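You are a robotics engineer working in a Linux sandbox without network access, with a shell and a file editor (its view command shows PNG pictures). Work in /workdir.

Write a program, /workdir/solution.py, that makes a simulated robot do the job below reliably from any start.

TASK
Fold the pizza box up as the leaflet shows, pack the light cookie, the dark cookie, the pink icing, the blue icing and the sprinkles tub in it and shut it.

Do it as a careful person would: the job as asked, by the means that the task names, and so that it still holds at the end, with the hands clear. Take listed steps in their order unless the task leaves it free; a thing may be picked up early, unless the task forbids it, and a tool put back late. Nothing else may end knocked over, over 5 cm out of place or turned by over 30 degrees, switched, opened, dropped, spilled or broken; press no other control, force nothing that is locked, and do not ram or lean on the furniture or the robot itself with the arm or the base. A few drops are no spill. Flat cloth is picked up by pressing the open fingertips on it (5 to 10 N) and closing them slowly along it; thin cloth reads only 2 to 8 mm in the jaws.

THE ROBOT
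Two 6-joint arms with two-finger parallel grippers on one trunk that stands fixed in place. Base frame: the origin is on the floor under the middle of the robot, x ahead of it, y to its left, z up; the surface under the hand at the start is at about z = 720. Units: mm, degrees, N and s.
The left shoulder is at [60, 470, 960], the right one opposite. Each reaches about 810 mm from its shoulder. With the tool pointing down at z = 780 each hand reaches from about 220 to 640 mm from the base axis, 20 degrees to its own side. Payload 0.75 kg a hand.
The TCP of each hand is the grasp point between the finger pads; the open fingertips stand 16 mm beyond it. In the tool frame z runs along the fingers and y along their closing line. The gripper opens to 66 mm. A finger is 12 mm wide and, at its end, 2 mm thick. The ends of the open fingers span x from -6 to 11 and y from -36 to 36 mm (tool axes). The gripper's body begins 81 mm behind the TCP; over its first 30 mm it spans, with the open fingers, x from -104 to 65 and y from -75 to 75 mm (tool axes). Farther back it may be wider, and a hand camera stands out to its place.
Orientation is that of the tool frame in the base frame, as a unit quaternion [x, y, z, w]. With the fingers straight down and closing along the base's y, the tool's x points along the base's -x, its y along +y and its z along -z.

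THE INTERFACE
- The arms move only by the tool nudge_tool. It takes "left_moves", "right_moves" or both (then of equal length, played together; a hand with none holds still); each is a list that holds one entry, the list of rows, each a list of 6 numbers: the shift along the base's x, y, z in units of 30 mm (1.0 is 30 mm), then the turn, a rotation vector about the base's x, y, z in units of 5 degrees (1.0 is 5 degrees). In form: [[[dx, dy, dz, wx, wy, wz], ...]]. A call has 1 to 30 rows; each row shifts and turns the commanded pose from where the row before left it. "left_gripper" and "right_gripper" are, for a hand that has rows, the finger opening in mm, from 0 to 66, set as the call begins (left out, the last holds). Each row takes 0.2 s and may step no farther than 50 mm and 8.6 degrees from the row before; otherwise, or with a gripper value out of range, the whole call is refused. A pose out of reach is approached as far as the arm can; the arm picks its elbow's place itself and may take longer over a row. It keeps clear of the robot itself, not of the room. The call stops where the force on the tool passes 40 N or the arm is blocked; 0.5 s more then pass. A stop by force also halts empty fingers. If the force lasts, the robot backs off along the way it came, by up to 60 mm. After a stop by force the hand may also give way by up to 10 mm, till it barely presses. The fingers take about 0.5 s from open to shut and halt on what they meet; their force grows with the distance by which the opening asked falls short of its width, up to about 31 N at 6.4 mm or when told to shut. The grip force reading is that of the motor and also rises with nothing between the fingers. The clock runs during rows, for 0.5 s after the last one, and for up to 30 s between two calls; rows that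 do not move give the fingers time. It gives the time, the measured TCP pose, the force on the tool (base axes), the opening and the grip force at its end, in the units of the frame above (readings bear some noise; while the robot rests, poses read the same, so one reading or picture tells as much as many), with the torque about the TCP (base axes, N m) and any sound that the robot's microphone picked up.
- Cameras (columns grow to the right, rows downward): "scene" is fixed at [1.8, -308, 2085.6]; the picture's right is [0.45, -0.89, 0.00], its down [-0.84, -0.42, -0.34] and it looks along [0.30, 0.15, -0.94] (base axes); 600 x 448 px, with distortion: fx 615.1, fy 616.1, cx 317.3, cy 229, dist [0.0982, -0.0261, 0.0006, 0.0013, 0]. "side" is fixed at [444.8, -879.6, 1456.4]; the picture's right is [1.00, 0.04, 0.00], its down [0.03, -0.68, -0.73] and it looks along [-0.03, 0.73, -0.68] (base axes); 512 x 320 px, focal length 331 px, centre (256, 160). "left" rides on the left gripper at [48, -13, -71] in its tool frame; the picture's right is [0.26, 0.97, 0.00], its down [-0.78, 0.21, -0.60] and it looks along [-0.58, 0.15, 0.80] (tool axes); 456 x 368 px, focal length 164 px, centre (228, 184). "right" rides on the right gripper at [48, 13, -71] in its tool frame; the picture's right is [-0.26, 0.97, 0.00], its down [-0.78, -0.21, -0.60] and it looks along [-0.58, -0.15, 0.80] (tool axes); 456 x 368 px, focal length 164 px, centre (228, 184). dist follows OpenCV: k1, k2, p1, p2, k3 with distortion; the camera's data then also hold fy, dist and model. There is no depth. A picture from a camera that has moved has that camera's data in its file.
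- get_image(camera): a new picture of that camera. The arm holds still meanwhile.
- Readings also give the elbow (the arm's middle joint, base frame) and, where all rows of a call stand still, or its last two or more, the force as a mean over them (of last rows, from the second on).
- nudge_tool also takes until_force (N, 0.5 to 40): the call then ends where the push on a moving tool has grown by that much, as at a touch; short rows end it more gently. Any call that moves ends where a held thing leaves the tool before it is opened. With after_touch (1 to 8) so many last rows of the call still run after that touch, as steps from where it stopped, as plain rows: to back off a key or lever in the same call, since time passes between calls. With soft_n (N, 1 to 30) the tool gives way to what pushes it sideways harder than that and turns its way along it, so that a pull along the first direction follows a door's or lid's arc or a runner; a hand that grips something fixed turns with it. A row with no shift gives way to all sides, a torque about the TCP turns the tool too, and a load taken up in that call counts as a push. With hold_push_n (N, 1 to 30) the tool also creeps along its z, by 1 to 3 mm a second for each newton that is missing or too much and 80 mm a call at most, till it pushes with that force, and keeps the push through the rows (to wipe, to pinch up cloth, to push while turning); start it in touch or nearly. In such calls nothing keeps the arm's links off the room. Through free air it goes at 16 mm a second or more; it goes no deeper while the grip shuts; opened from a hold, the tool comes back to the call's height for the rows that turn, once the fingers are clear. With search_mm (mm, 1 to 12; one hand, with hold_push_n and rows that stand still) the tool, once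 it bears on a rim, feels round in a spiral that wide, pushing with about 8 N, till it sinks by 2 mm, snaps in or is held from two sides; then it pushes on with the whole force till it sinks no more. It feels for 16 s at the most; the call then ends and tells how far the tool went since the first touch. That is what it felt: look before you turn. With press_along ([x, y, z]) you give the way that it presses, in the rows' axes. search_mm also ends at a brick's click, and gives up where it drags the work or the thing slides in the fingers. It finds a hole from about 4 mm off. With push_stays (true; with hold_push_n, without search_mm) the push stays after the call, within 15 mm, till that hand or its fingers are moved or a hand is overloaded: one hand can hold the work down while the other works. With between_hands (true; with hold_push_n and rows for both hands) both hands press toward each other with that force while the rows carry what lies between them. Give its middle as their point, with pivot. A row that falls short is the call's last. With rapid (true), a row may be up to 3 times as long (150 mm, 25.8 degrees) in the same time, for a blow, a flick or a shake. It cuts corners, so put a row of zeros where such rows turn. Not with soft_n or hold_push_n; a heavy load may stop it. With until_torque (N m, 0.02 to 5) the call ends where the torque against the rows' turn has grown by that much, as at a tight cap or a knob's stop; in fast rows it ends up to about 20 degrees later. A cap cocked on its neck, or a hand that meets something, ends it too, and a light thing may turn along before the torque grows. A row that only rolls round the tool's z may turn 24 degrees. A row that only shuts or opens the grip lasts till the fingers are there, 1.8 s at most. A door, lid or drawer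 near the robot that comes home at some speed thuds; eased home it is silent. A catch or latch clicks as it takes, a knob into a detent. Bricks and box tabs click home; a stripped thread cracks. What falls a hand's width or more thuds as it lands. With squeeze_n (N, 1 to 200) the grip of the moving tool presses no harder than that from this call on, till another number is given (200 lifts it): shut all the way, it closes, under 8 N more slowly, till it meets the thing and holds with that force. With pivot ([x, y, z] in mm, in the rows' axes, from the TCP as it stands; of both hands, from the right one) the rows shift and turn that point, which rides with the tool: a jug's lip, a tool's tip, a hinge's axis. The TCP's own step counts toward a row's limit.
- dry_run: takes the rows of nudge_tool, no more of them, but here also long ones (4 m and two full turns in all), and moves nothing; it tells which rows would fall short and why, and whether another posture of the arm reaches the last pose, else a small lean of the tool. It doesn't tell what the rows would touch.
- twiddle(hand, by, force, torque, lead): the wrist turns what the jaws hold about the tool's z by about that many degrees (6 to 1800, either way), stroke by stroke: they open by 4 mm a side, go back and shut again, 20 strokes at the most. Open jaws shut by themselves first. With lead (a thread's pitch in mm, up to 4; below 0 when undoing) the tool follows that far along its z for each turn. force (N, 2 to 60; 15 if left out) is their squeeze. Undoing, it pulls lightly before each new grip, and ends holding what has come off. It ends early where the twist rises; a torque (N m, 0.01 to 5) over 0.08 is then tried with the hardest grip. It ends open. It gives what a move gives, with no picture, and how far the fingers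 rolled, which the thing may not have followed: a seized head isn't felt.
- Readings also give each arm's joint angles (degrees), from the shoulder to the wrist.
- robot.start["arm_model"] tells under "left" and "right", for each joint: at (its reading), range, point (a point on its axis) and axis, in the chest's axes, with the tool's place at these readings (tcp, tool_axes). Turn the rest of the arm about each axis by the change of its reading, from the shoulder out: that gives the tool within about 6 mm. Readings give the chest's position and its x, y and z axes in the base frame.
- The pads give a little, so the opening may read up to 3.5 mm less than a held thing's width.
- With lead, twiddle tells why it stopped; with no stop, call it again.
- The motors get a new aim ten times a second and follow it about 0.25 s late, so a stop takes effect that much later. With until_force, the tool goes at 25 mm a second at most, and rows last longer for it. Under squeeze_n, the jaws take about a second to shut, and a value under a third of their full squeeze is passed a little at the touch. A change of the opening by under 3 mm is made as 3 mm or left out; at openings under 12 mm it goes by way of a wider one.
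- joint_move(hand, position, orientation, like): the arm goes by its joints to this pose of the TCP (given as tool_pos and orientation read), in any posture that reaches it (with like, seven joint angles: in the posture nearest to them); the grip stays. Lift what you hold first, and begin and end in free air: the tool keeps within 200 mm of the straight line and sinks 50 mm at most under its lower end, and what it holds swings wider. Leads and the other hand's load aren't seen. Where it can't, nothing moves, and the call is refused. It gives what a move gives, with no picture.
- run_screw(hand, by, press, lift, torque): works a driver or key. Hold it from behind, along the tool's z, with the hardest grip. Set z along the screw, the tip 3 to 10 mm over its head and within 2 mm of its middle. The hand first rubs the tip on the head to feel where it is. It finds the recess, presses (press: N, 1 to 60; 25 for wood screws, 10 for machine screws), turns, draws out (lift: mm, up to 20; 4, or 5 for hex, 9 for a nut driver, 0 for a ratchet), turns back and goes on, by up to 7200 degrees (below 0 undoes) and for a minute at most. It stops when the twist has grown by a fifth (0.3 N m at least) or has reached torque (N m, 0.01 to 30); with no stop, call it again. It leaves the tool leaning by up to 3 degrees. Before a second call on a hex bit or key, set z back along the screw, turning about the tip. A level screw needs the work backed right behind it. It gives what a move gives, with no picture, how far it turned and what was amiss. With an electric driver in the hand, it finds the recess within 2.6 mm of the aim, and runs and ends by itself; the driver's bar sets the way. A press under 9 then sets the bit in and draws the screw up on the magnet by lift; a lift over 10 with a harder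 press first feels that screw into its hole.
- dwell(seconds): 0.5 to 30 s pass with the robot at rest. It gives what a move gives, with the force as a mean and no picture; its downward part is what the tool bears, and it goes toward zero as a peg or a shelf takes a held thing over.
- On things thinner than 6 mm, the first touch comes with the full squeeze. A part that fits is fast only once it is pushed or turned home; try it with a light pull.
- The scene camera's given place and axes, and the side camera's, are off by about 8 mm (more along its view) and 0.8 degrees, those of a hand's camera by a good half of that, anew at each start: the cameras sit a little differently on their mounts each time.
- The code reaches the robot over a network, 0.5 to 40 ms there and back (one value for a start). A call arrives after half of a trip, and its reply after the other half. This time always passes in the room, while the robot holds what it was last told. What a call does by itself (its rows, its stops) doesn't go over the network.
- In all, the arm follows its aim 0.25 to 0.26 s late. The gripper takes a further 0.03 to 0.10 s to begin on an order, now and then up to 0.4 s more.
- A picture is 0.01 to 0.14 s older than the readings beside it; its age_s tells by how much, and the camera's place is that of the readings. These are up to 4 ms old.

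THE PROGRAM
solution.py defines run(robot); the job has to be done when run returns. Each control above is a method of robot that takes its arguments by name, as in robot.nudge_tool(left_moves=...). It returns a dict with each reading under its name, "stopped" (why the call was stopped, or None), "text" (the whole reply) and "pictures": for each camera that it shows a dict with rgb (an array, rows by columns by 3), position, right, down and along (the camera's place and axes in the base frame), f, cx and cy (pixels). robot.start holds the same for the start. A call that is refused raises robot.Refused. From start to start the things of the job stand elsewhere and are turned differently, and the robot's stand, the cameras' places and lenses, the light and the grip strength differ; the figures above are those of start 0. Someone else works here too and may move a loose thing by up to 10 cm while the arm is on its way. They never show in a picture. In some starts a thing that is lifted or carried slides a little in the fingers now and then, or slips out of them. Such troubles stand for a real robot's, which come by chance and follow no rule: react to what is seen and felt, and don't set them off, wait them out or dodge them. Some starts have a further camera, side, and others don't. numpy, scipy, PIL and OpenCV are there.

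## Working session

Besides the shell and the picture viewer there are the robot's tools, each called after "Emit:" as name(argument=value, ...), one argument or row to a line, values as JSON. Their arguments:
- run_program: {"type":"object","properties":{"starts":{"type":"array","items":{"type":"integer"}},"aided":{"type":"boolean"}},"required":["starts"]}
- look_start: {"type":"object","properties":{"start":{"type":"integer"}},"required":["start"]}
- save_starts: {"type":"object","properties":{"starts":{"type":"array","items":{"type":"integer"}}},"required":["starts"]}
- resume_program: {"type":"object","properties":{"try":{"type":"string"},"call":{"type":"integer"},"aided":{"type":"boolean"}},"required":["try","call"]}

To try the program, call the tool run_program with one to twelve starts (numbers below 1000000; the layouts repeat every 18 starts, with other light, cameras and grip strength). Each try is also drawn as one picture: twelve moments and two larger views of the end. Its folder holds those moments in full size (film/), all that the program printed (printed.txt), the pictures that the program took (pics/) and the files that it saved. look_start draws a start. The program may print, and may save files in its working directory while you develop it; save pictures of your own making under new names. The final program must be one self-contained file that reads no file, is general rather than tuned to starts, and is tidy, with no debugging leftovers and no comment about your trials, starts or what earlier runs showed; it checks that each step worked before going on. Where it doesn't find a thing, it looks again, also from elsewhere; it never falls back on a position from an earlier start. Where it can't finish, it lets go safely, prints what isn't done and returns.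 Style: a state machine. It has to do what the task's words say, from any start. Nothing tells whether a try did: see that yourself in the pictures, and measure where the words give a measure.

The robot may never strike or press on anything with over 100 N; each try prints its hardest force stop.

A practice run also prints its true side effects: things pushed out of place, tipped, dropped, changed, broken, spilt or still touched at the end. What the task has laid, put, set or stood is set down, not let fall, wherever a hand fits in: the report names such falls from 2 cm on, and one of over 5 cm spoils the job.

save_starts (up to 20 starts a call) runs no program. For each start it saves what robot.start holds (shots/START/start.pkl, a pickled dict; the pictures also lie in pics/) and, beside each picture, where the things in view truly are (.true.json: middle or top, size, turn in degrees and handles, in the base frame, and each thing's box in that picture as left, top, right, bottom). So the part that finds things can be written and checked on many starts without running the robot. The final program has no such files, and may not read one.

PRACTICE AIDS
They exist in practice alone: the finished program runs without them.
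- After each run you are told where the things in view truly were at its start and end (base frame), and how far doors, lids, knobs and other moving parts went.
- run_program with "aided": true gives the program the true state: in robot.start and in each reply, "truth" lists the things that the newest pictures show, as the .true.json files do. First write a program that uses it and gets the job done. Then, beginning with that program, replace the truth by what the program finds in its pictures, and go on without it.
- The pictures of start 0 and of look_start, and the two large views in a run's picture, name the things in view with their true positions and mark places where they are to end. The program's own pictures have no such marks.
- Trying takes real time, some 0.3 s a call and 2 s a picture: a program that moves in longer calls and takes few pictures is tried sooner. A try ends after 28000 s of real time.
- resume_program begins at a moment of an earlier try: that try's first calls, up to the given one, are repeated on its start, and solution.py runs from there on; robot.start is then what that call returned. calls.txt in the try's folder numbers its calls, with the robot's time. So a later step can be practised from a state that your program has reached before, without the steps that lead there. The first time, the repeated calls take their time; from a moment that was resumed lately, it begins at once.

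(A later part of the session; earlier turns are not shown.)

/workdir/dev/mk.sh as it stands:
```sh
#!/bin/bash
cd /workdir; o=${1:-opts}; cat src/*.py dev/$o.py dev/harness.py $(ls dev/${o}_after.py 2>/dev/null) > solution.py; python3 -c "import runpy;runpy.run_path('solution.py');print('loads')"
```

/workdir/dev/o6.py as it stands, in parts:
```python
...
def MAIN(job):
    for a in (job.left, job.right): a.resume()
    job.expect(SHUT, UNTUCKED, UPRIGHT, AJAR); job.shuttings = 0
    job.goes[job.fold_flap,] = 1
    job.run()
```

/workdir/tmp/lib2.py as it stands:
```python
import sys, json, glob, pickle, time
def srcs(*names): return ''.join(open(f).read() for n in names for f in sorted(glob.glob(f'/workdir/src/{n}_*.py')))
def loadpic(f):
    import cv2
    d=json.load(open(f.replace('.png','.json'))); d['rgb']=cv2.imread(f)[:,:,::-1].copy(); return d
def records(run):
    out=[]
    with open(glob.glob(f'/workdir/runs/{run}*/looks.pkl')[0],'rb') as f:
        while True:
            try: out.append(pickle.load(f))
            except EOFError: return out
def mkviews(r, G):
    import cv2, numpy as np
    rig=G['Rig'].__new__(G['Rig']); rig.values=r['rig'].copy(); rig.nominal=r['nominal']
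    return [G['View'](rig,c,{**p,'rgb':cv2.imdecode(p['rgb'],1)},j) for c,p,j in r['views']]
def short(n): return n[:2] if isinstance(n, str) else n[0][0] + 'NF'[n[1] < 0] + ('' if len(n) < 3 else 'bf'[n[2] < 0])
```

View /workdir/runs/119_start206/film.png

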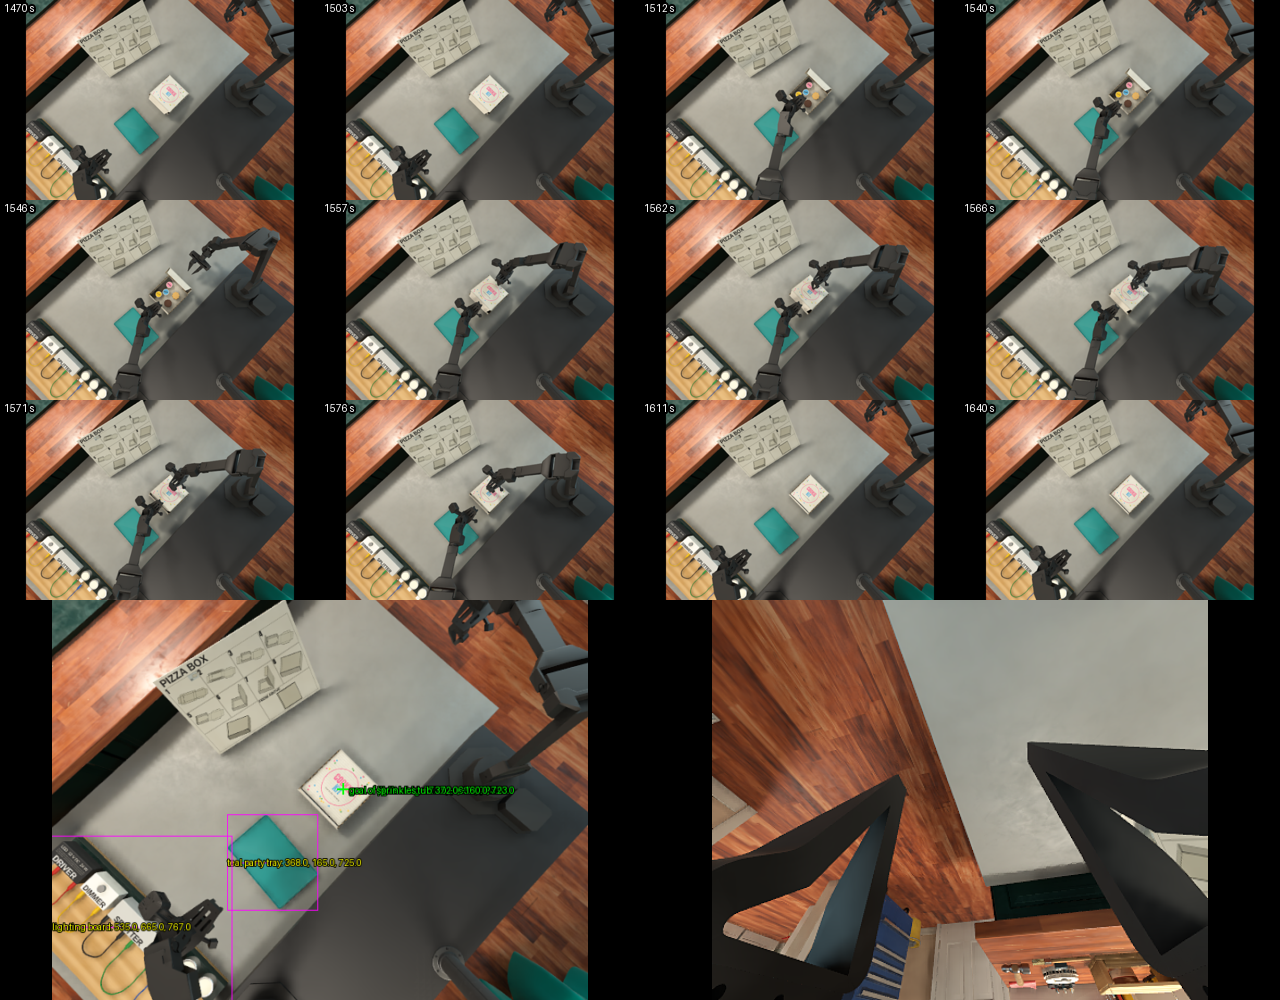

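```bash
cd /workdir && tail -8 runs/111_start206/steps.txt; sed -n '790,798p;830,840p' runs/110_start206/calls.txt | cut -c1-140; tail -40 runs/111_start206/log.txt | cut -c1-160; cat dev/o7.py; cat tmp/endz.py
```

```text
713 1173.0 packing
740 1210.1 packing
774 1249.8 packing
811 1290.9 packing
814 1291.7 lid
822 1306.8 lid
884 1366.8 lid
900 1400.7 lid
790 1326.0 s nudge_tool
791 1328.3 s nudge_tool
792 1329.5 s nudge_tool
793 1331.0 s nudge_tool
794 1333.5 s joint_move
795 1333.5 s get_image
796 1335.3 s nudge_tool
797 1337.0 s joint_move
798 1337.0 s get_image
830 1393.7 s nudge_tool
831 1393.7 s get_image
832 1395.6 s joint_move
833 1396.3 s nudge_tool
834 1396.4 s get_image
835 1398.1 s joint_move
836 1398.1 s get_image
837 1407.2 s nudge_tool
838 1408.9 s joint_move
839 1408.9 s get_image
840 1411.3 s nudge_tool
   moved [ 0 -4  0] err [-0.   1.4 -0.4] in=91(+5)
   things li[34 40]e[0 1 0] da[ 36 -37]e[-1  2  0] pi[-51  53]e[1 2 0] bl[-31   5]e[0 0 0] spe[1 1 0]
1251s#777 transfer left sprinkles tub [402.7  13.8 723. ]
   took tilt 14 gap 41.2 off [4.1 4.5] z 12.1
   moved [ 0 -1 -1] err [1.  1.5 0.4] in=91(+5)
   things li[34 40]e[0 2 0] da[ 35 -36]e[0 2 0] pi[-52  54]e[2 1 0] bl[-31   4]e[1 1 0] sp[-51 -40]e[1 1 0]
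1292s#814 move_box [ 370. -150.  183.]
   moved [ 2 -1  0] err [ 0.1  0.6 -0.2] in=91(+5)
1309s#824 shut_lid
1311s#826 l [   3 -483  265] e [ 1 -3  0] F [-6  3  0] g 0.0 0.0 22.8 ba=18? li=-2 fl=68 wN=90 wF=89 eNb=90? eFb=89? d[ 0 -1  0] t0 z721.0
1315s#830 l [  0 -91  53] e [0 1 3] F [  9 -12   9] g  0.0 23.2 ba=18? li=-2? fl=68? wN=90? wF=89? eNb=90 eFb=89 d[ 1 -3  0] t0 z721.0
1316s#832 l [  0 -90  53] e [0 2 3] F [ 3 -5 10] g  0.0 22.7 ba=18? li=-2? fl=68? wN=90? wF=89? eNb=90 eFb=89 d[ 1 -3 -1] t0 z721.0
1317s#834 r [ -5 531 229] e [ 1  0 -1] F [-9  6 -2] g 30.0 29.9 0.0 ba=18? li=-2? fl=68? wN=90? wF=89? eNb=90 eFb=89 d[ 1 -3 -1] t0 z721.0
1321s#838 r [  1 311  33] e [ 1  0 -1] F [-5  4  0] g  29.9 0.0 ba=18? li=-2 fl=68 wN=90 wF=89 eNb=90? eFb=89? d[ 1 -3 -1] t0 z721.0
1327s#840 r [ -1  14 113] e [-1  1  9] F [10  8  6] g  29.9 0.1 ba=18? li=54 fl=68 wN=90 wF=89 eNb=90? eFb=89? d[ 1 -3 -1] t0 z721.0
1328s#842 r [  0  12 105] e [ 0 -1  1] F [10  8  4] g  29.9 0.1 ba=18? li=58 fl=68 wN=90 wF=89 eNb=90? eFb=89? d[ 1 -3 -1] t0 z721.0
1329s#844 r [ -1  12 105] e [-1 -1  1] F [12  7  3] g 0.0 0.0 22.1 ba=18? li=58 fl=68 wN=90 wF=89 eNb=90? eFb=89? d[ 1 -3 -1] t0 z721.0
1333s#846 r [ 0 39 85] e [ 0 -1  0] F [10  8  4] g  0.0 22.3 ba=90 li=60 fl=68 wN=90? wF=89 eNb=90? eFb=89? d[ 1 -4  0] t0 z721.0
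1334s#848 r [ 0 45 81] e [ 0 -1 -1] F [-12  -9  -3] g 15.0 15.1 0.7 ba=90 li=62 fl=68 wN=90? wF=89 eNb=90? eFb=89? d[ 1 -4  0] t0 z721.0
1335s#850 r [ 1 53 78] e [ 1 -1 -2] F [-13  -8  -4] g 30.0 30.2 0.7 ba=90 li=62 fl=68 wN=90? wF=89? eNb=90? eFb=90 d[ 1 -4  0] t0 z721.0
1336s#852 r [-1 60 76] e [-1  0 -1] F [-13  -6  -5] g 45.0 45.2 0.4 ba=90 li=61 fl=68 wN=90? wF=89? eNb=90? eFb=90 d[ 1 -3  0] t0 z721.0
1337s#854 r [ 0 67 72] e [ 0  0 -2] F [-12  -8  -4] g 60.0 60.3 0.8 ba=90 li=61 fl=68 wN=90? wF=89? eNb=90? eFb=90 d[ 1 -4  0] t0 z721.0
1339s#856 r [ 0 66 69] e [0 0 0] F [-3 -2  6] g  60.3 0.4 ba=90 li=61 fl=68 wN=90? wF=89? eNb=90? eFb=90 d[ 1 -4  0] t0 z721.0
1340s#858 r [ 1 66 69] e [1 1 0] F [-4 -2 11] g  60.0 0.0 ba=90 li=61 fl=68 wN=90? wF=89? eNb=90? eFb=90 d[ 1 -4  0] t0 z721.0
1341s#860 l [  0 -90  54] e [0 2 1] F [-8 12 -9] g  0.0 23.1 ba=90 li=61 fl=68 wN=90? wF=89? eNb=90? eFb=90 d[ 1 -4  0] t0 z721.0
1342s#862 l [   2 -114   65] e [0 1 0] F [-9 14 -7] g  0.0 22.5 ba=90 li=61 fl=68 wN=90? wF=89? eNb=90? eFb=90 d[ 1 -4  0] t0 z721.0
1343s#864 l [   0 -142   99] e [ 0 -2 -1] F [-8 11 -6] g  0.0 23.0 ba=90 li=61 fl=68 wN=90? wF=89 eNb=90 eFb=90 d[ 1 -4  0] t0 z721.0
1344s#866 l [   1 -125  100] e [ 1 -1  0] F [  9 -12   3] g  0.0 23.1 ba=90 li=61 fl=68 wN=90? wF=89 eNb=90 eFb=90 d[ 1 -4  0] t0 z721.0
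1346s#868 r [ 0 63 64] e [0 0 0] F [12 10 12] g  60.0 0.0 ba=90 li=70 fl=68 wN=90? wF=89 eNb=90 eFb=90 d[ 1 -3  0] t0 z721.0
1347s#870 l [ -2 -82  76] e [-2 -1 -2] F [  9 -17   4] g  0.0 22.9 ba=90 li=74 fl=101 wN=90? wF=89? eNb=90? eFb=90 d[ 1 -3  0] t0 z721.0
1348s#872 r [ 1 62 60] e [1 0 0] F [11 10 10] g  60.3 0.0 ba=90 li=74 fl=102 wN=90? wF=89? eNb=90? eFb=90 d[ 1 -3  0] t0 z721.0
1350s#874 l [ -1 -86  64] e [-1 -2 -4] F [ 2 -2  4] g  0.0 22.6 ba=90 li=78 fl=96 wN=90? wF=89? eNb=90? eFb=90 d[ 1 -3  0] t0 z721.0
1351s#876 r [ 1 61 57] e [ 1  0 -1] F [12  9 11] g  60.3 0.2 ba=90 li=80 fl=96 wN=90? wF=89? eNb=90? eFb=90 d[ 1 -3  0] t0 z721.0
1353s#878 l [   5 -132  109] e [-2  0  1] F [-7 13 -7] g  0.0 22.4 ba=90 li=80 fl=96 wN=90? wF=89 eNb=90 eFb=90 d[ 1 -3  0] t0 z721.0
1355s#880 r [ 0 61 51] e [0 0 0] F [11 10  8] g  60.3 0.0 ba=90 li=90 fl=90 wN=90? wF=89 eNb=90 eFb=90 d[ 2 -3  0] t0 z721.0
1365s#883 r [ -1  58 121] e [-1 -2  0] F [ 1  2 -9] g  60.3 0.0 ba=90 li=90 fl=90 wN=90? wF=89? eNb=90? eFb=90 d[ 2 -3  0] t0 z721.0
   moved [ 2 -3  0] err [-0.1  1.2 -0.1] in=91(+5) ba=90(+0) li=90(-0) fl=90(-15)
1374s#893 press_lid
   moved [ 0 -1  0] err [-0.7  1.8  0.1] in=91(+5) ba=90(+0) li=92(-0) fl=88(-12)
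1408s#909 end done cpu 206


USE_TRUTH, EXTRA, STOP_AT = False, False, None
FROM = ('111_start206', 884)
LOUD = 'move_box fold_flap shut_lid press_lid lift_lid'.split()
PEEK = ('side', 'back', 'lid', 'flap', ('wing', 1), ('wing', -1), ('side', 1), ('side', -1))
VERBOSE = {}
def MAIN(job):
    self = job; left, right = job.left, job.right
    for a in (job.left, job.right): a.resume()
    job.box = Box(np.r_[373.7, -148.2, 179.2, job.box.values[3:]]).with_angles(UNTUCKED)
    job.lift_lid()
    job.box = job.box.placed(373.3, -149.3, 179.2).with_angles({'back': 49, 'lid': 51, 'flap': 54})
    back, lid = 49, 51
    def pose(back, off=0, roll=0):
        closure = back + lid
        R = self.from_behind(np.interp(closure, (100, 135), (40, 48)))
        return self.on_lid(back, lid, np.interp(closure, (80, 105), (100, 14)), off) - 5.5 * R[:, 0], R
    swing = [pose(back, 70), pose(back, 20)] + [pose(b) for b in np.linspace(back, 90, 12)]
    print([round(right.margin(p)) for p in swing])
    _, (above, pin) = left.easiest(lambda *style: [self.from_front(y, z, *style) for y, z in ((-92, 95), (-92, 50))], grid((48, 54), (12, 25), FLIPS))
    self.approach(left, above, 0)
    left.line(pin, step=15)
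    left.press(-10 * Z)
    self.approach(right, swing[0], 30)
    Dev.verbose = PEEK
    right.line(swing[1])
    for p in swing[2:]: right.line(p)
    right.hold(1)
    right.line(swing[-1])
    right.line(swing[0])
import sys,glob,cv2,numpy as np
ims=[]
for D in sorted(sum([glob.glob('/workdir/runs/%s*'%a) for a in sys.argv[1:]],[])):
    P=sorted(glob.glob(D+'/pics/*_right.png'),key=lambda p:int(p.split('/')[-1].split('_')[0]))
    if len(P)<2: continue
    im=cv2.imread(P[-2])[:200,90:370].copy(); cv2.putText(im,D.split('/')[-1],(4,194),0,.5,(0,0,255),2); ims.append(im)
while len(ims)%6: ims.append(ims[0]*0)
cv2.imwrite('/workdir/tmp/ends.png',np.vstack([np.hstack(ims[k:k+6]) for k in range(0,len(ims),6)]))
```

```bash
cd /workdir && sed -i 's/job.shuttings = 0/job.shuttings = 1/' dev/o6.py && dev/mk.sh o6
```

```text
loads
```

Emit:
resume_program(
  try="110_start206",
  call=836,
  aided=true,
)

```text
start 206: the program ran to its end; ended at 1544 s after 102 calls; force stops 0; side effects: none; picture: runs/120_start206/film.png
truly, at the start (base frame, mm): pizza box middle [401.0, -181.0, 721.0], turned 153.0 degrees; light cookie middle [286.0, 213.0, 732.0], turned -95.0 degrees; pizza box inside top [401.0, -183.0, 723.0], turned 153.0 degrees; dark cookie middle [292.0, 136.0, 732.0], turned -75.0 degrees; pink icing middle [373.0, 205.0, 735.0], turned -95.0 degrees; blue icing middle [376.0, 128.0, 735.0], turned -95.0 degrees; sprinkles tub middle [452.0, 160.0, 735.0], turned -95.0 degrees; teal party tray middle [365.0, 168.0, 725.0], turned -95.0 degrees; pizza box right side middle [298.0, -129.0, 721.0], turned to 0.0 degrees (shut 90.0, open 0.0); pizza box right front ear middle [354.0, -20.0, 721.0], turned to -0.0 degrees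 (shut 90.0, open 0.0); pizza box front wall middle [456.0, -74.0, 721.0], turned to -0.0 degrees (shut 90.0, open 0.0); pizza box wall top middle [469.0, -49.0, 721.0], turned to -0.0 degrees (shut 90.0, open 0.0); pizza box right back ear middle [244.0, -236.0, 721.0], turned to 0.0 degrees (shut 90.0, open 0.0); pizza box inner wall middle [481.0, -25.0, 721.0], turned to 0.0 degrees (shut 90.0, open 0.0); pizza box back wall middle [347.0, -289.0, 721.0], turned to -0.0 degrees (shut 90.0, open 0.0); pizza box left side middle [505.0, -234.0, 721.0], turned to 0.0 degrees (shut 90.0, open 0.0)
truly, at the end (base frame, mm): pizza box middle [378.0, -144.0, 721.0], turned -177.0 degrees; light cookie middle [343.0, -179.0, 731.0], turned -38.0 degrees; pizza box inside top [378.0, -146.0, 723.0], turned -177.0 degrees; dark cookie middle [339.0, -105.0, 731.0], turned -32.0 degrees; pink icing middle [427.0, -196.0, 734.0], turned -170.0 degrees; blue icing middle [405.0, -145.0, 734.0], turned -142.0 degrees; sprinkles tub middle [426.0, -98.0, 734.0], turned -156.0 degrees; teal party tray middle [368.0, 165.0, 725.0], turned -95.0 degrees; lighting board middle [535.0, 665.0, 767.0], turned -180.0 degrees; pizza box wall top middle [372.0, -51.0, 770.0], turned to 84.8 degrees (shut 90.0, open 0.0)
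truly, parts that move: pizza box right side turns from 90 (shut) to 0 (open) degrees: 0 at the start, 0 to 89.5 on the way, 89.5 at the end; pizza box right front ear turns from 90 (shut) to 0 (open) degrees: -0 at the start, -0 to 90 on the way, 89.6 at the end; pizza box front wall turns from 90 (shut) to 0 (open) degrees: -0 at the start, -0 to 90.5 on the way, 89.4 at the end; pizza box wall top turns from 90 (shut) to 0 (open) degrees: -0 at the start, -0 to 84.8 on the way, 84.8 at the end; pizza box right back ear turns from 90 (shut) to 0 (open) degrees: 0 at the start, 0 to 115.6 on the way, 89.5 at the end; pizza box inner wall turns from 90 (shut) to 0 (open) degrees: 0 at the start, 0 to 97.6 on the way, 94.3 at the end; pizza box back wall turns from 90 (shut) to 0 (open) degrees: -0 at the start, -0 to 90.6 on the way, 88.4 at the end; pizza box left side turns from 90 (shut) to 0 (open) degrees: 0 at the start, 0 to 89.7 on the way, 89.7 at the end
```

```bash
cd /workdir && cat runs/120*/log.txt | cut -c1-170
```

```text
restored 111_start206 1366.8 lid
   moved [-1  6 -2] err [-0.6  0.6 -0.2] ba=30(+66) li=30(+67) fl=64(-4)
   moved [ 1 -1  0] err [ 0.3  1.4 -0.2] ba=30(+2) li=30(-2) fl=64(-0)
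1431s#903 shut_lid
1439s#905 l [  22 -476  267] e [ 1 -2  2] F [-2  1 -1] g 0.0 0.0 21.5 ba=30? li=30 fl=64 d[-1 -1  0] t0 z721.0
1443s#909 l [  0 -90  54] e [0 2 4] F [  9 -12   9] g  0.0 21.0 ba=30? li=30? fl=64? d[ 0 -2  0] t0 z721.0
1444s#911 l [ -1 -89  54] e [-1  3  4] F [-1  0 10] g  0.0 21.4 ba=30 li=30? fl=64? d[ 0 -3  0] t0 z721.0
1445s#913 r [-28 541 231] e [-1  3  1] F [ 5 -4  1] g 30.0 29.9 0.0 ba=30 li=30? fl=64? d[ 0 -3  0] t0 z721.0
1449s#917 r [  1 213  96] e [ 1 -1 -1] F [-13   4  -8] g  29.9 0.0 ba=30? li=30 fl=64 d[ 0 -2  0] t0 z721.0
1453s#919 r [-5 84 66] e [-5 -2  8] F [5 5 4] g  30.2 0.8 ba=83 li=58 fl=64 d[2 1 0] t0 z721.0
1454s#921 r [-5 84 66] e [-5 -2  7] F [6 4 1] g 0.0 0.0 21.2 ba=82 li=59 fl=64 d[8 2 4] t0 z721.0
1458s#923 r [-1 87 59] e [-1  0  2] F [-7 -3  6] g  0.0 21.1 ba=83 li=65 fl=64 d[8 2 4] t0 z721.0
1460s#925 r [-1 81 62] e [-1  0  0] F [-4  0 -8] g 15.0 15.1 0.0 ba=87 li=60 fl=64 d[8 2 4] t0 z721.0
1461s#927 r [ 0 75 66] e [0 1 0] F [ 1  3 -7] g 30.0 30.2 0.5 ba=86 li=61 fl=64 d[8 2 4] t0 z721.0
1462s#929 r [ 0 69 69] e [0 1 0] F [ 2  2 -8] g 45.0 44.9 0.0 ba=85 li=62 fl=64 d[8 2 4] t0 z721.0
1463s#931 r [ 0 63 72] e [ 0  1 -2] F [  2   3 -10] g 60.0 60.0 0.5 ba=89 li=58 fl=64 d[8 2 4] t0 z721.0
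1464s#933 r [-1 65 70] e [-1 -1  1] F [ 6  4 -2] g  60.0 0.1 ba=84 li=66 fl=64 d[8 2 4] t0 z721.0
1465s#935 r [-2 65 70] e [-2  0  1] F [-2  0 -1] g  60.0 0.7 ba=84 li=67 fl=64 d[8 2 4] t0 z721.0
1466s#937 l [  1 -91  52] e [ 1  1 -1] F [-1  3 -7] g  0.0 22.1 ba=84 li=67 fl=64 d[8 3 4] t0 z721.0
1467s#939 l [   1 -115   65] e [-1  0  0] F [-10  14  -8] g  0.0 21.4 ba=84 li=67 fl=64 d[8 3 4] t0 z721.0
1468s#941 l [   0 -140  100] e [0 0 0] F [-9 12 -8] g  0.0 21.6 ba=84 li=67 fl=64 d[8 3 4] t0 z721.0
1469s#943 l [   0 -121   99] e [ 0 -1 -1] F [ 10 -13   3] g  0.0 21.6 ba=84 li=67 fl=64 d[8 3 4] t0 z721.0
1471s#945 r [ 1 64 63] e [ 1  1 -1] F [10  7  6] g  59.7 0.0 ba=85 li=75 fl=64 d[8 3 4] t0 z721.0
1472s#947 l [ -3 -74  76] e [-3 -1 -1] F [ 10 -18   3] g  0.0 21.6 ba=85 li=76 fl=118 d[8 3 4] t0 z721.0
1473s#949 r [ 0 64 62] e [0 2 1] F [13 13 12] g  59.7 0.0 ba=86 li=78 fl=118 d[8 3 4] t0 z721.0
1475s#951 l [ -2 -78  64] e [-2 -2 -3] F [-2  3  3] g  0.0 21.1 ba=86 li=79 fl=114 d[8 2 4] t0 z721.0
1476s#953 r [ 0 62 59] e [0 1 1] F [14 13 12] g  59.7 0.0 ba=87 li=82 fl=113 d[8 2 4] t0 z721.0
1478s#955 l [   6 -126  108] e [ 0 -1  1] F [-8 14 -6] g  0.0 21.2 ba=87 li=84 fl=91 d[8 2 4] t0 z721.0
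1480s#957 r [ 0 60 51] e [0 0 0] F [12 10  7] g  60.0 0.0 ba=88 li=92 fl=88 d[8 2 4] t0 z721.0
1490s#960 r [ -1  59 121] e [-1 -1  0] F [ 1  2 -9] g  60.0 0.0 ba=88 li=92 fl=88 d[8 2 4] t0 z721.0
   moved [8 2 4] err [ 0.2  1.1 -0.2] ba=88(-0) li=92(+1) fl=88(-20)
1499s#970 press_lid
   moved [-1 -2  0] err [-0.2  1.6 -0. ] ba=88(-0) li=94(+0) fl=86(-18)
1540s#986 end done cpu 48
```

View /workdir/runs/120_start206/film.png

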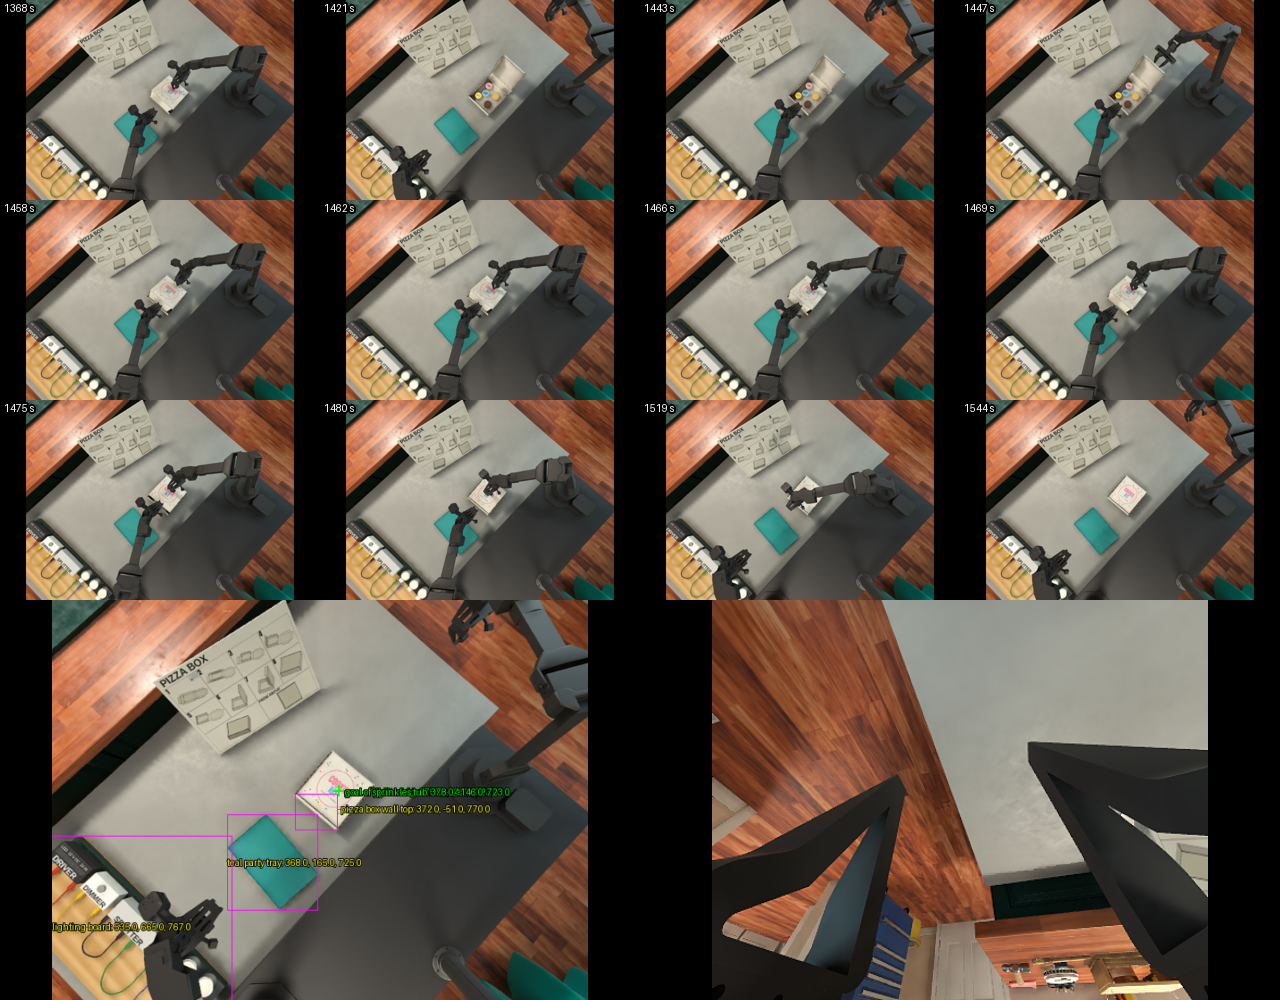

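```bash
cd /workdir && cat src/d_vision.py src/d_with_things.py
```

```text
# ---------------------------------------------------------------------------------------- seeing the card

STEADY = vec(.5, .5, .5, .12, .12, .12)     # how far a hand camera strays from its calibration


class Rig:
    """The arms' faults and the errors of the cameras' mounts (a shift and a turn each), as one vector."""
    FAULT = {'left': slice(0, 12), 'right': slice(12, 24)}
    MOUNT = {'left': slice(24, 30), 'right': slice(30, 36), 'scene': slice(36, 42), 'side': slice(42, 48)}
    DOUBT = vec(*(2, 2, 2, 4, 2.5, 3.5, 5, 5, 3, .4, .4, 0) * 2, *(6, 6, 8, .5, .5, .5) * 2, *(8, 8, 15, .8, .8, .8) * 2)

    def __init__(self, start):
        self.values, self.nominal = np.zeros(len(self.DOUBT)), {}
        for camera, picture in start['pictures'].items():
            eye = vec(*picture['position'])
            R = Rotation.from_matrix(np.c_[picture['right'], picture['down'], picture['along']]).as_matrix()
            if camera in SHOULDER:
                tool = Rotation.from_quat(start[camera + '_orientation']).as_matrix()
                eye, R = (eye - start[camera + '_tool_pos']) @ tool - TIP, tool.T @ R
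            self.nominal[camera] = eye, R

    def camera_pose(self, camera, joints):
        """The camera's place and axes, and how it moves with each of the values."""
        eye, R = self.nominal[camera]
        twists = np.zeros((len(self.values), 6))
        if camera in SHOULDER:
            (tip, tool), points, axes = links(camera, joints, self.values[self.FAULT[camera]])
            eye, R = tip + tool @ eye, tool @ R
            twists[self.FAULT[camera]] = [*map(spin, axes, points), *freedoms(np.eye(3), points[0])]
        error = self.values[self.MOUNT[camera]]
        eye, R = eye + R @ error[:3], R @ turn(error[3:])
        twists[self.MOUNT[camera]] = freedoms(R, eye)
        return eye, R, twists


class View:
    """A picture, prepared for finding edges, and the pose of the camera that took it."""

    def __init__(self, rig, camera, picture, joints=None):
        self.rig, self.camera, self.joints, self.slack = rig, camera, joints, np.zeros(6)
        self.rgb = np.ascontiguousarray(picture['rgb'])
        self.focal = vec(picture['f'], picture.get('fy', picture['f']))
        self.centre = vec(picture['cx'], picture['cy']) - .5
        self.distortion = vec(*picture.get('dist', (0,) * 5))
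        brightest = self.rgb.max(2)
        dark = (brightest < .36 * np.percentile(brightest, 92)).astype(np.uint8)
        robot = cv2.dilate(cv2.erode(dark, np.ones((7, 7))), np.ones((15, 15)))
        self.clear = (1 - robot).astype(np.float32)
        self.clear[:3] = self.clear[-3:] = self.clear[:, :3] = self.clear[:, -3:] = 0
        self.level = np.log(cv2.GaussianBlur(self.rgb[..., 1:].mean(2, dtype=np.float32), (0, 0), .7) + 20)
        self.faint = .025 + 2.5 * np.median(abs(self.level[2:] - self.level[:-2])[robot[1:-1] == 0])
        self.place()

    def place(self):
        """Sets the camera's pose from the rig and this view's own slack."""
        eye, R, self.twists = self.rig.camera_pose(self.camera, self.joints)
        self.eye, self.R = eye + R @ self.slack[:3], R @ turn(self.slack[3:])

    def project(self, points):
        local = (points - self.eye) @ self.R
        x, y = np.moveaxis(np.clip(local[..., :2] / np.maximum(local[..., 2:], 1), -1.6, 1.6), -1, 0)
        k1, k2, p1, p2, k3 = self.distortion
        r2 = x * x + y * y
        gain = 1 + r2 * (k1 + r2 * (k2 + r2 * k3))
        bent = (x * gain + 2 * p1 * x * y + p2 * (r2 + 2 * x * x), y * gain + p1 * (r2 + 2 * y * y) + 2 * p2 * x * y)
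        return np.stack(bent, -1) * self.focal + self.centre

    @staticmethod
    def read(image, pixels):
        """The image's values at rows of pixels."""
        if not pixels.size:
            return np.zeros(pixels.shape[:2])
        return cv2.remap(image, pixels.astype(np.float32), None, cv2.INTER_LINEAR, borderMode=cv2.BORDER_CONSTANT)

    def strength(self, response):
        """From 0 for no edge to 1 for a plain one."""
        response = np.maximum(response, 0) ** 2
        return response / (response + self.faint ** 2)

    def edge_maps(self, spread):
        """For each of eight directions, where an edge across it is within so many pixels."""
        down, right = np.gradient(2 * self.level)
        disc = cv2.getStructuringElement(cv2.MORPH_ELLIPSE, (2 * spread + 1,) * 2)
        maps = []
        for c, s in zip(*cos_sin(np.arange(8) * 22.5)):
            across = abs(c * right + s * down) - abs(c * down - s * right)
            near = cv2.dilate((self.strength(across) * self.clear).astype(np.float32), disc)
            maps.append((cv2.GaussianBlur(near, (0, 0), spread / 2) - cv2.GaussianBlur(near, (0, 0), 4 * spread)) * self.clear)
        return np.array(maps)


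class Edges:
    """The card's edges that a view would show: cut edges, as steps or dark strips, and outer folds."""

    def __init__(self, box, view, chosen=slice(None), masked=True):
        part, fold = BLANK.part[chosen], BLANK.fold[chosen]
        R = box.R[part]
        point = box.points()[chosen]
        along, face = np.einsum('nij,nj->ni', R, BLANK.along[chosen]), R[:, :, 2]
        other = box.R[np.take(BLANK.parent, part), :, 2]
        sight = unit(view.eye - point)
        out = np.cross(along, face)
        facing = (sight * face).sum(1)
        strip = ~fold & ((sight * out).sum(1) > 0)
        convex = (np.minimum(facing, (sight * other).sum(1)) < -.05) & (box.values[part + 2] > 40)
        seen_face = face * np.sign(facing)[:, None]
        point += HALF_THICKNESS * np.where(fold[:, None], -unit(face + other + 1e-6), seen_face * ~strip[:, None])
        pixel, *nudged = view.project(point + np.r_[[0 * along], [along, out, seen_face]])
        tangent, outward, upward = nudged - pixel
        normal = unit(tangent[:, ::-1] * (1, -1) + 1e-9)
        normal *= np.where((normal * outward).sum(1) < 0, -1, 1)[:, None]
        width = 2 * HALF_THICKNESS * abs((normal * upward).sum(1)) * strip
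        weight = np.minimum(np.linalg.norm(tangent, axis=1) / .4, 1) * np.where(fold, .5 * convex, 1)
        keep = (weight > 0) & ((point - view.eye) @ view.R[:, 2] > 30)
        keep &= ~box.hides(point, view.eye) & ~box.slots_behind(point, view.eye)
        if masked:
            keep &= view.read(view.clear, pixel[:, None])[:, 0] > .99
        self.view, self.part, self.point, self.weight = view, part[keep], point[keep], weight[keep]
        self.pixel, self.normal, self.width = pixel[keep], normal[keep], width[keep]
        self.bright = (~fold & (strip | (seen_face[:, 2] > .8)))[keep]

    def response(self, offsets):
        """How plainly each edge shows at these distances across it."""
        half = self.width[:, None] / 2

        def level(shift):
            return self.view.read(self.view.level, self.pixel[:, None] + self.normal[:, None] * (offsets + shift)[..., None])

        inside, outside = level(-half - 1), level(half + 1)
        step = inside - level(-half + 1)
        step = np.where(self.bright[:, None], step, abs(step))
        line = np.minimum(inside, outside) - level(0 * half)
        return np.where(half > .25, np.maximum(.6 * step, 1.5 * line), step)

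    def support(self):
        """How much the picture speaks for these edges, less what chance would give."""
        return self.weight @ (self.view.strength(self.response(vec(-.6, 0, .6)).max(1)) - .4)

    def match(self, reach):
        """For each edge: its miss in pixels, a weight, and how its pixel moves with a twist of the card."""
        offsets = np.arange(-reach - .5, reach + .6, .5)
        response = self.response(offsets)
        liking = np.sqrt(np.maximum(response, 0)) * self.view.strength(response) * np.exp(-.5 * (offsets / reach) ** 2)
        liking[:, 1:-1] *= (response[:, 1:-1] >= response[:, :-2]) & (response[:, 1:-1] >= response[:, 2:])
        best = liking[:, 1:-1].argmax(1) + 1
        before, peak, after = (response[np.arange(len(best)), best + k] for k in (-1, 0, 1))
        miss = offsets[best] + .25 * np.clip((after - before) / np.maximum(2 * peak - before - after, 1e-6), -1, 1)
        weight = self.weight * self.view.strength(peak) * (liking[np.arange(len(best)), best] > 0)
        pull = np.einsum('kni,ni->nk', self.view.project(self.point + np.eye(3)[:, None]) - self.pixel, self.normal)
        return miss, weight, np.c_[pull, np.cross(self.point, pull)]

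    def search(self, maps, pixels):
        """The coarse support for each of many placings, given as the pixels where the edges would be."""
        direction = np.round(np.degrees(np.arctan2(self.normal[:, 1], self.normal[:, 0])) / 22.5).astype(int) % 8
        cell = np.clip(np.round(pixels), 0, vec(*maps.shape[:0:-1]) - 1).astype(int)
        return maps[direction, cell[..., 1], cell[..., 0]] @ self.weight


def grid(*axes):
    return np.stack(np.meshgrid(*axes), -1).reshape(-1, len(axes))


def locate(box, view, reach, swing):
    """The card as it is folded, at the place within reach (mm) and swing (degrees) where the view shows it."""
    for spread, step in ((3, 9), (1, 3)):
        maps = view.edge_maps(spread)
        shifts = grid(*[np.arange(-reach, reach + 1, step)] * 2, [0])
        found = []
        for yaw in box.yaw + np.arange(-swing, swing + .1, step / 4):
            edges = Edges(box.placed(*box.values[:2], yaw), view, slice(0, None, 3), masked=False)
            score = edges.search(maps, view.project(edges.point + shifts[:, None]))
            found.append((score.max(), *(box.middle + shifts[score.argmax()])[:2], yaw))
        box, reach, swing = box.placed(*max(found)[1:]), 15, 4.5
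    return box


def fit(box, views, reaches, doubt=0., rig_doubt=0., slack_doubt=None, guess=None):
    """Fits the card's values, the rig and each view's slack to the edges, each as far as its doubt allows."""
    rig, size = views[0].rig, len(box.values)
    guess = box.values if guess is None else guess
    slack = [STEADY * (view.camera in SHOULDER) if slack_doubt is None else slack_doubt for view in views]
    scale = np.r_[doubt + np.zeros(size), rig_doubt + np.zeros(len(rig.values)), np.ravel(slack)]
    first = size + len(rig.values)
    for reach in reaches:
        rows, misses, weights = [], [], []
        for k, view in enumerate(views):
            edges = Edges(box, view)
            miss, weight, pull = edges.match(reach)
            row = np.zeros((len(miss), len(scale)))
            row[:, :size] = pull @ box.twists().T * BLANK.carries[np.r_[0, 0, :size - 2]].T[edges.part]
            row[:, size:first] = -pull @ view.twists.T
            row[:, first + 6 * k:first + 6 * k + 6] = -pull @ np.transpose(freedoms(view.R, view.eye))
            rows.append(row * scale), misses.append(miss), weights.append(weight)
        J, miss, weight = map(np.concatenate, (rows, misses, weights))
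        state = np.r_[box.values - guess, rig.values, np.ravel([view.slack for view in views])]
        state = state / np.where(scale > 0, scale, np.inf)
        step, stiffness = np.zeros(len(scale)), np.ones(len(scale))
        for spread in np.geomspace(reach / 2, max(reach / 6, .5), 5):
            trust = weight / (1 + ((miss - J @ step) / spread) ** 2) / (2 * spread) ** 2
            step = np.linalg.solve(J.T @ (J * trust[:, None]) + np.diag(stiffness), J.T @ (trust * miss) - stiffness * state)
            strain = ((state + step)[first:].reshape(-1, 6) ** 2).mean(1)
            stiffness[first:] = np.repeat(1 / (1 + strain / 4), 6)
        step *= scale
        box = Box(box.values + step[:size])
        rig.values += step[size:first]
        for view, change in zip(views, step[first:].reshape(-1, 6)):
            view.slack += change
            view.place()
    return box


def agreement(box, views):
    """The share of the card's visible edges that the views bear out."""
    edges = [Edges(box, view) for view in views]
    return .4 + sum(e.support() for e in edges) / max(sum(e.weight.sum() for e in edges), 20)


def find_blank(view):
    """The flat blank in a view of the scene."""
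    box = locate(Box.flat(400, -250, 180), view, 200, 60)
    box = fit(box, [view], (3, 2), np.r_[9, 9, 3, np.zeros(len(box.values) - 3)])
    if agreement(box, [view]) < .5:
        raise Trouble('the blank is not to be seen')
    return box


def register(box, view):
    """Gives a hand camera's view the slack that brings the card's edges onto those in its picture."""
    edges, maps = Edges(box, view, slice(0, None, 2), masked=False), view.edge_maps(3)
    swings = grid(np.arange(-13, 13.1, 1.3), np.arange(-13, 13.1, 1.3), np.arange(-8, 8.1, 2))
    turned = view.R @ Rotation.from_rotvec(np.radians(-swings)).as_matrix() @ view.R.T
    found = []
    for closer in np.arange(-30, 31, 10):
        shift = closer * unit(edges.point.mean(0) - view.eye)
        score = edges.search(maps, view.project(view.eye + (edges.point - view.eye - shift) @ turned.transpose(0, 2, 1)))
        found.append((score.max(), *(shift @ view.R), *swings[score.argmax()]))
    view.slack += max(found)[1:]
    view.place()
    fit(box, [view], (8, 6, 4, 3, 2, 2), slack_doubt=vec(30, 30, 30, 6, 6, 6))


def calibrate(box, views):
    """Fits the rig to many views of the flat blank; gives the blank and the views that agree."""
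    for view in views:
        if view.camera in SHOULDER:
            register(box, view)
    sure = [view for view in views if agreement(box, [view]) > .6]
    doubt = np.r_[50, 50, 5, np.zeros(len(box.values) - 3)]
    box = fit(box, sure or views, (3, 3, 3, 2), doubt, Rig.DOUBT)
    for view in views:
        view.slack[:] = 0
        view.place()
    box = fit(box, views, (5, 3, 2, 1.5), doubt, Rig.DOUBT)
    return box, [view for view in views if agreement(box, [view]) > .6]


def support(box, views, chosen=slice(None)):
    return sum(Edges(box, view, chosen).support() for view in views)


def possible_angles(name, step):
    """The angles at which a crease may rest."""
    if name == 'ridge':
        return np.arange(0, 86, 21)
    return np.arange(-18 if name in EARS + ['flap'] else -3, 91 if name in SIDES else 115, step)


def scan(box, views, names, expected, trust):
    """The card with a chain of creases at the angles that the views show; it takes evidence to leave the expected."""
    def score(box, chosen=slice(None)):
        surprise = sum(abs(box[name] - expected[name]) for name in names)
        return support(box, views, chosen) - min(surprise / 4, trust) - 99 * (not box.can_rest)

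    carried = BLANK.carries[BLANK.names.index(names[0])][BLANK.part]
    ranges = [possible_angles(name, 2 + len(names)) for name in names]
    boxes = [box.with_angles(dict(zip(names, angles))) for angles in grid(*ranges)]
    boxes = sorted((box for box in boxes if box.can_rest), key=lambda box: -score(box, carried))
    return max([box, *boxes[:4 * len(names) ** 2]], key=score)


def track(expected, views, names=(), trust=99):
    """The card as the views show it, of which the first is the scene's. The named creases may be anywhere.

    With its lid up the box is square from above, so it is then not sought as far as a quarter turn away.
    """
    doubt = np.r_[30, 30, 10, np.full(len(BLANK.names) - 1, .7 * bool(names))]
    doubt[[Box.index(name) for name in names]] = 8
    found = []
    for reach, swing in ((126, 36), (0, 0), (216, 90 if expected.slope < 45 else 45)):
        boxes = [fit(box, views, (5, 3, 2), doubt * (doubt > 8)) for box in (expected, locate(expected, views[0], reach, swing))]
        box = max(boxes, key=lambda box: support(box, views))
        for chain in CHAINS:
            if set(chain) <= set(names):
                box = scan(box, views, chain, expected, trust)
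        for _ in range(2):
            for name in names:
                box = scan(box, views, [name], expected, trust)
            box = fit(box, views, (3, 2, 1.5), doubt)
        found.append(box)
        if agreement(box, views) > .6:
            break
    return max(found, key=lambda box: support(box, views))


# ---------------------------------------------------------------------------------------- seeing the things
# A colour is the logarithms of red to green, of blue to green and of brightness, against the table's grey.

Thing = namedtuple('Thing', 'name colour slot radius height narrowest seen_at squeeze')
COOKIE, TUB = (27, 16, 46, 13, 4), (21, 23, 18, 24, 6)
THINGS = [Thing('light cookie', (.21, -.43, .05), (36, 40), *COOKIE),
          Thing('dark cookie', (.29, -.12, -.86), (36, -36), *COOKIE),
          Thing('pink icing', (.39, .19, -.05), (-47, 52), *TUB),
          Thing('blue icing', (-.5, .25, .05), (-29, 2), *TUB),
          Thing('sprinkles tub', (.12, -.85, .25), (-47, -48), *TUB)]
TEAL = (-.8, .02, -.3)
PALETTE = [thing.colour for thing in THINGS] + [TEAL, (-.45, .02, -.2), (0, 0, .2), (.03, -.04, -.5), (0, 0, -1.3)]
TRAY_FLOOR, BOX_FLOOR = 4, 3
WORKTOP = vec(440, -100), vec(235, 440)      # middle and half size of the region where things are sought
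BY_COLOUR, BY_EITHER, BY_BOTH = (.25, .5), (1, .7), (1, 1.25)   # the outline's weight beside the colour, the least score


def coloured(view, colour):
    """Where in the picture this colour, from washed out to deep, is the nearest of the palette."""
    red, green, blue = np.moveaxis(np.log(view.rgb + 12.), 2, 0)
    seen = np.dstack([red - green, blue - green, green])
    grey = (np.hypot(red - green, blue - green) < .25) & (green > np.median(green))
    seen -= np.median(seen[grey], 0) if grey.any() else 0

    def miss(entries):
        return np.min([(((seen - entry) * (1, 1.3, .25)) ** 2).sum(2) for entry in entries], 0)

    shades = [vec(*colour) * (depth, depth, 1) + (0, 0, .4 * (1 - depth)) for depth in (.6, .8, 1, 1.5)]
    return (miss(shades) < np.minimum(miss(set(PALETTE) - {colour}), .4)).astype(np.float32)


def cells(middle, half, height):
    """The places of a map's cells, a millimetre apart, at this height."""
    xs, ys = (np.arange(m - h, m + h + 1) for m, h in zip(middle, half))
    return np.dstack(np.meshgrid(xs, ys, [TABLE + height], indexing='ij'))


def find_thing(view, thing, middle, half, floor=TRAY_FLOOR, demand=BY_COLOUR):
    """Where a thing stands, as the place that most looks like a disc of its size and colour; None if there is none."""
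    places = cells(middle, np.add(half, 40), floor + thing.seen_at)
    pixels, (x, y) = view.project(places), np.mgrid[-40:41, -40:41]
    beyond = np.hypot(x, y) - (thing.radius - 2)
    disc, ring = np.clip(.5 - beyond / 6, 0, 1), (beyond > 5) & (beyond < 12)
    tint = cv2.filter2D(view.read(coloured(view, thing.colour), pixels), -1, disc / disc.sum() - ring / ring.sum())
    along_x, along_y = np.gradient(cv2.GaussianBlur(view.read(np.log(view.rgb + 30.), pixels), (0, 0), 1), axis=(0, 1))
    edges = ((along_x + 1j * along_y) ** 2).sum(2)
    edges /= abs(edges) + .001
    rim = np.exp(2j * np.arctan2(y, x) - (beyond - .5) ** 2 / 5)
    outline = sum(cv2.filter2D(part(edges), -1, part(rim)) for part in (np.real, np.imag)) / abs(rim).sum()
    weight, least = demand
    score = (tint + weight * outline)[40:-40, 40:-40]
    best = places[40:-40, 40:-40].reshape(-1, 3)[score.argmax()]
    return vec(*best[:2], TABLE + floor) if score.max() > least else None


def find_tray(view):
    """The tray's corners."""
    places = cells(*WORKTOP, 8)
    shown = view.read(coloured(view, TEAL), view.project(places))
    patches = cv2.findContours(cv2.morphologyEx((shown > .5).astype(np.uint8), cv2.MORPH_OPEN, np.ones((7, 7))),
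                               cv2.RETR_EXTERNAL, cv2.CHAIN_APPROX_SIMPLE)[0]
    patches = [patch for patch in patches if cv2.contourArea(patch) > 1000]
    if not patches:
        raise Trouble('the tray is not to be seen')
    return (cv2.boxPoints(cv2.minAreaRect(np.concatenate(patches)))[:, ::-1] + places[0, 0, :2]).astype(np.float32)
```

```bash
cd /workdir && cat src/*.py > solution.py && python3 -m pyflakes solution.py 2>/dev/null; wc -l solution.py; time python3 tmp/dry.py 2>&1 | tail -25
```

```text
1995 solution.py
15 -106 move_b[405, -331] m26 z71 x558; start_[1] m10 z17 x536; lift_s[1] m17 z12 x504; lift_s[1] m19 z16 x501; stand_[1] m12 z-0 x555; start_[-1] m6 z18 x654; lift_s[-1] m19 z16 x613; lift_s[-1] m20 z16 x609; stand_[-1] m19 z-2 x616; move_b[412, -385] m29 z90 x597; fold_e[1, -1] m15 z94 x478; fold_e[-1, -1] m24 z95 x585; fold_e[1, 1] m15 z94 x499; fold_e[-1, 1] m28 z95 x615; tip_ov[-1] m19 z9 x469; raise_[] m13 z1 x504; roll_f[] m23 z28 x547; lock_f[] m25 z81 x531; level_[] m31 z99 x529; tip_ov[1] m21 z7 x523; move_b[365, -231] m29 z90 x597; fold_w[-1] m10 z17 x553; move_b[405, -227] m21 z90 x589; fold_w[1] m12 z12 x534; move_b[402, -223] m21 z90 x589; fold_f[] m5 z17 x590; packR t14 m11 z55 x529; packR t0 m16 z70 x529; packR t26 m11 z37 x556; packR t14 m16 z55 x529; packR t26 m9 z37 x563; shut_l[] m7 z-8 x549; press_[] m31 z99 x523; -> done 450 {('start_side', 'U', '1'): 1, ('move_box', 'U', '[ 405. -331.  16'): 1, ('fold_flap', 'U', ''): 1}
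real	0m7.016s
user	0m7.052s
sys	0m0.083s
```

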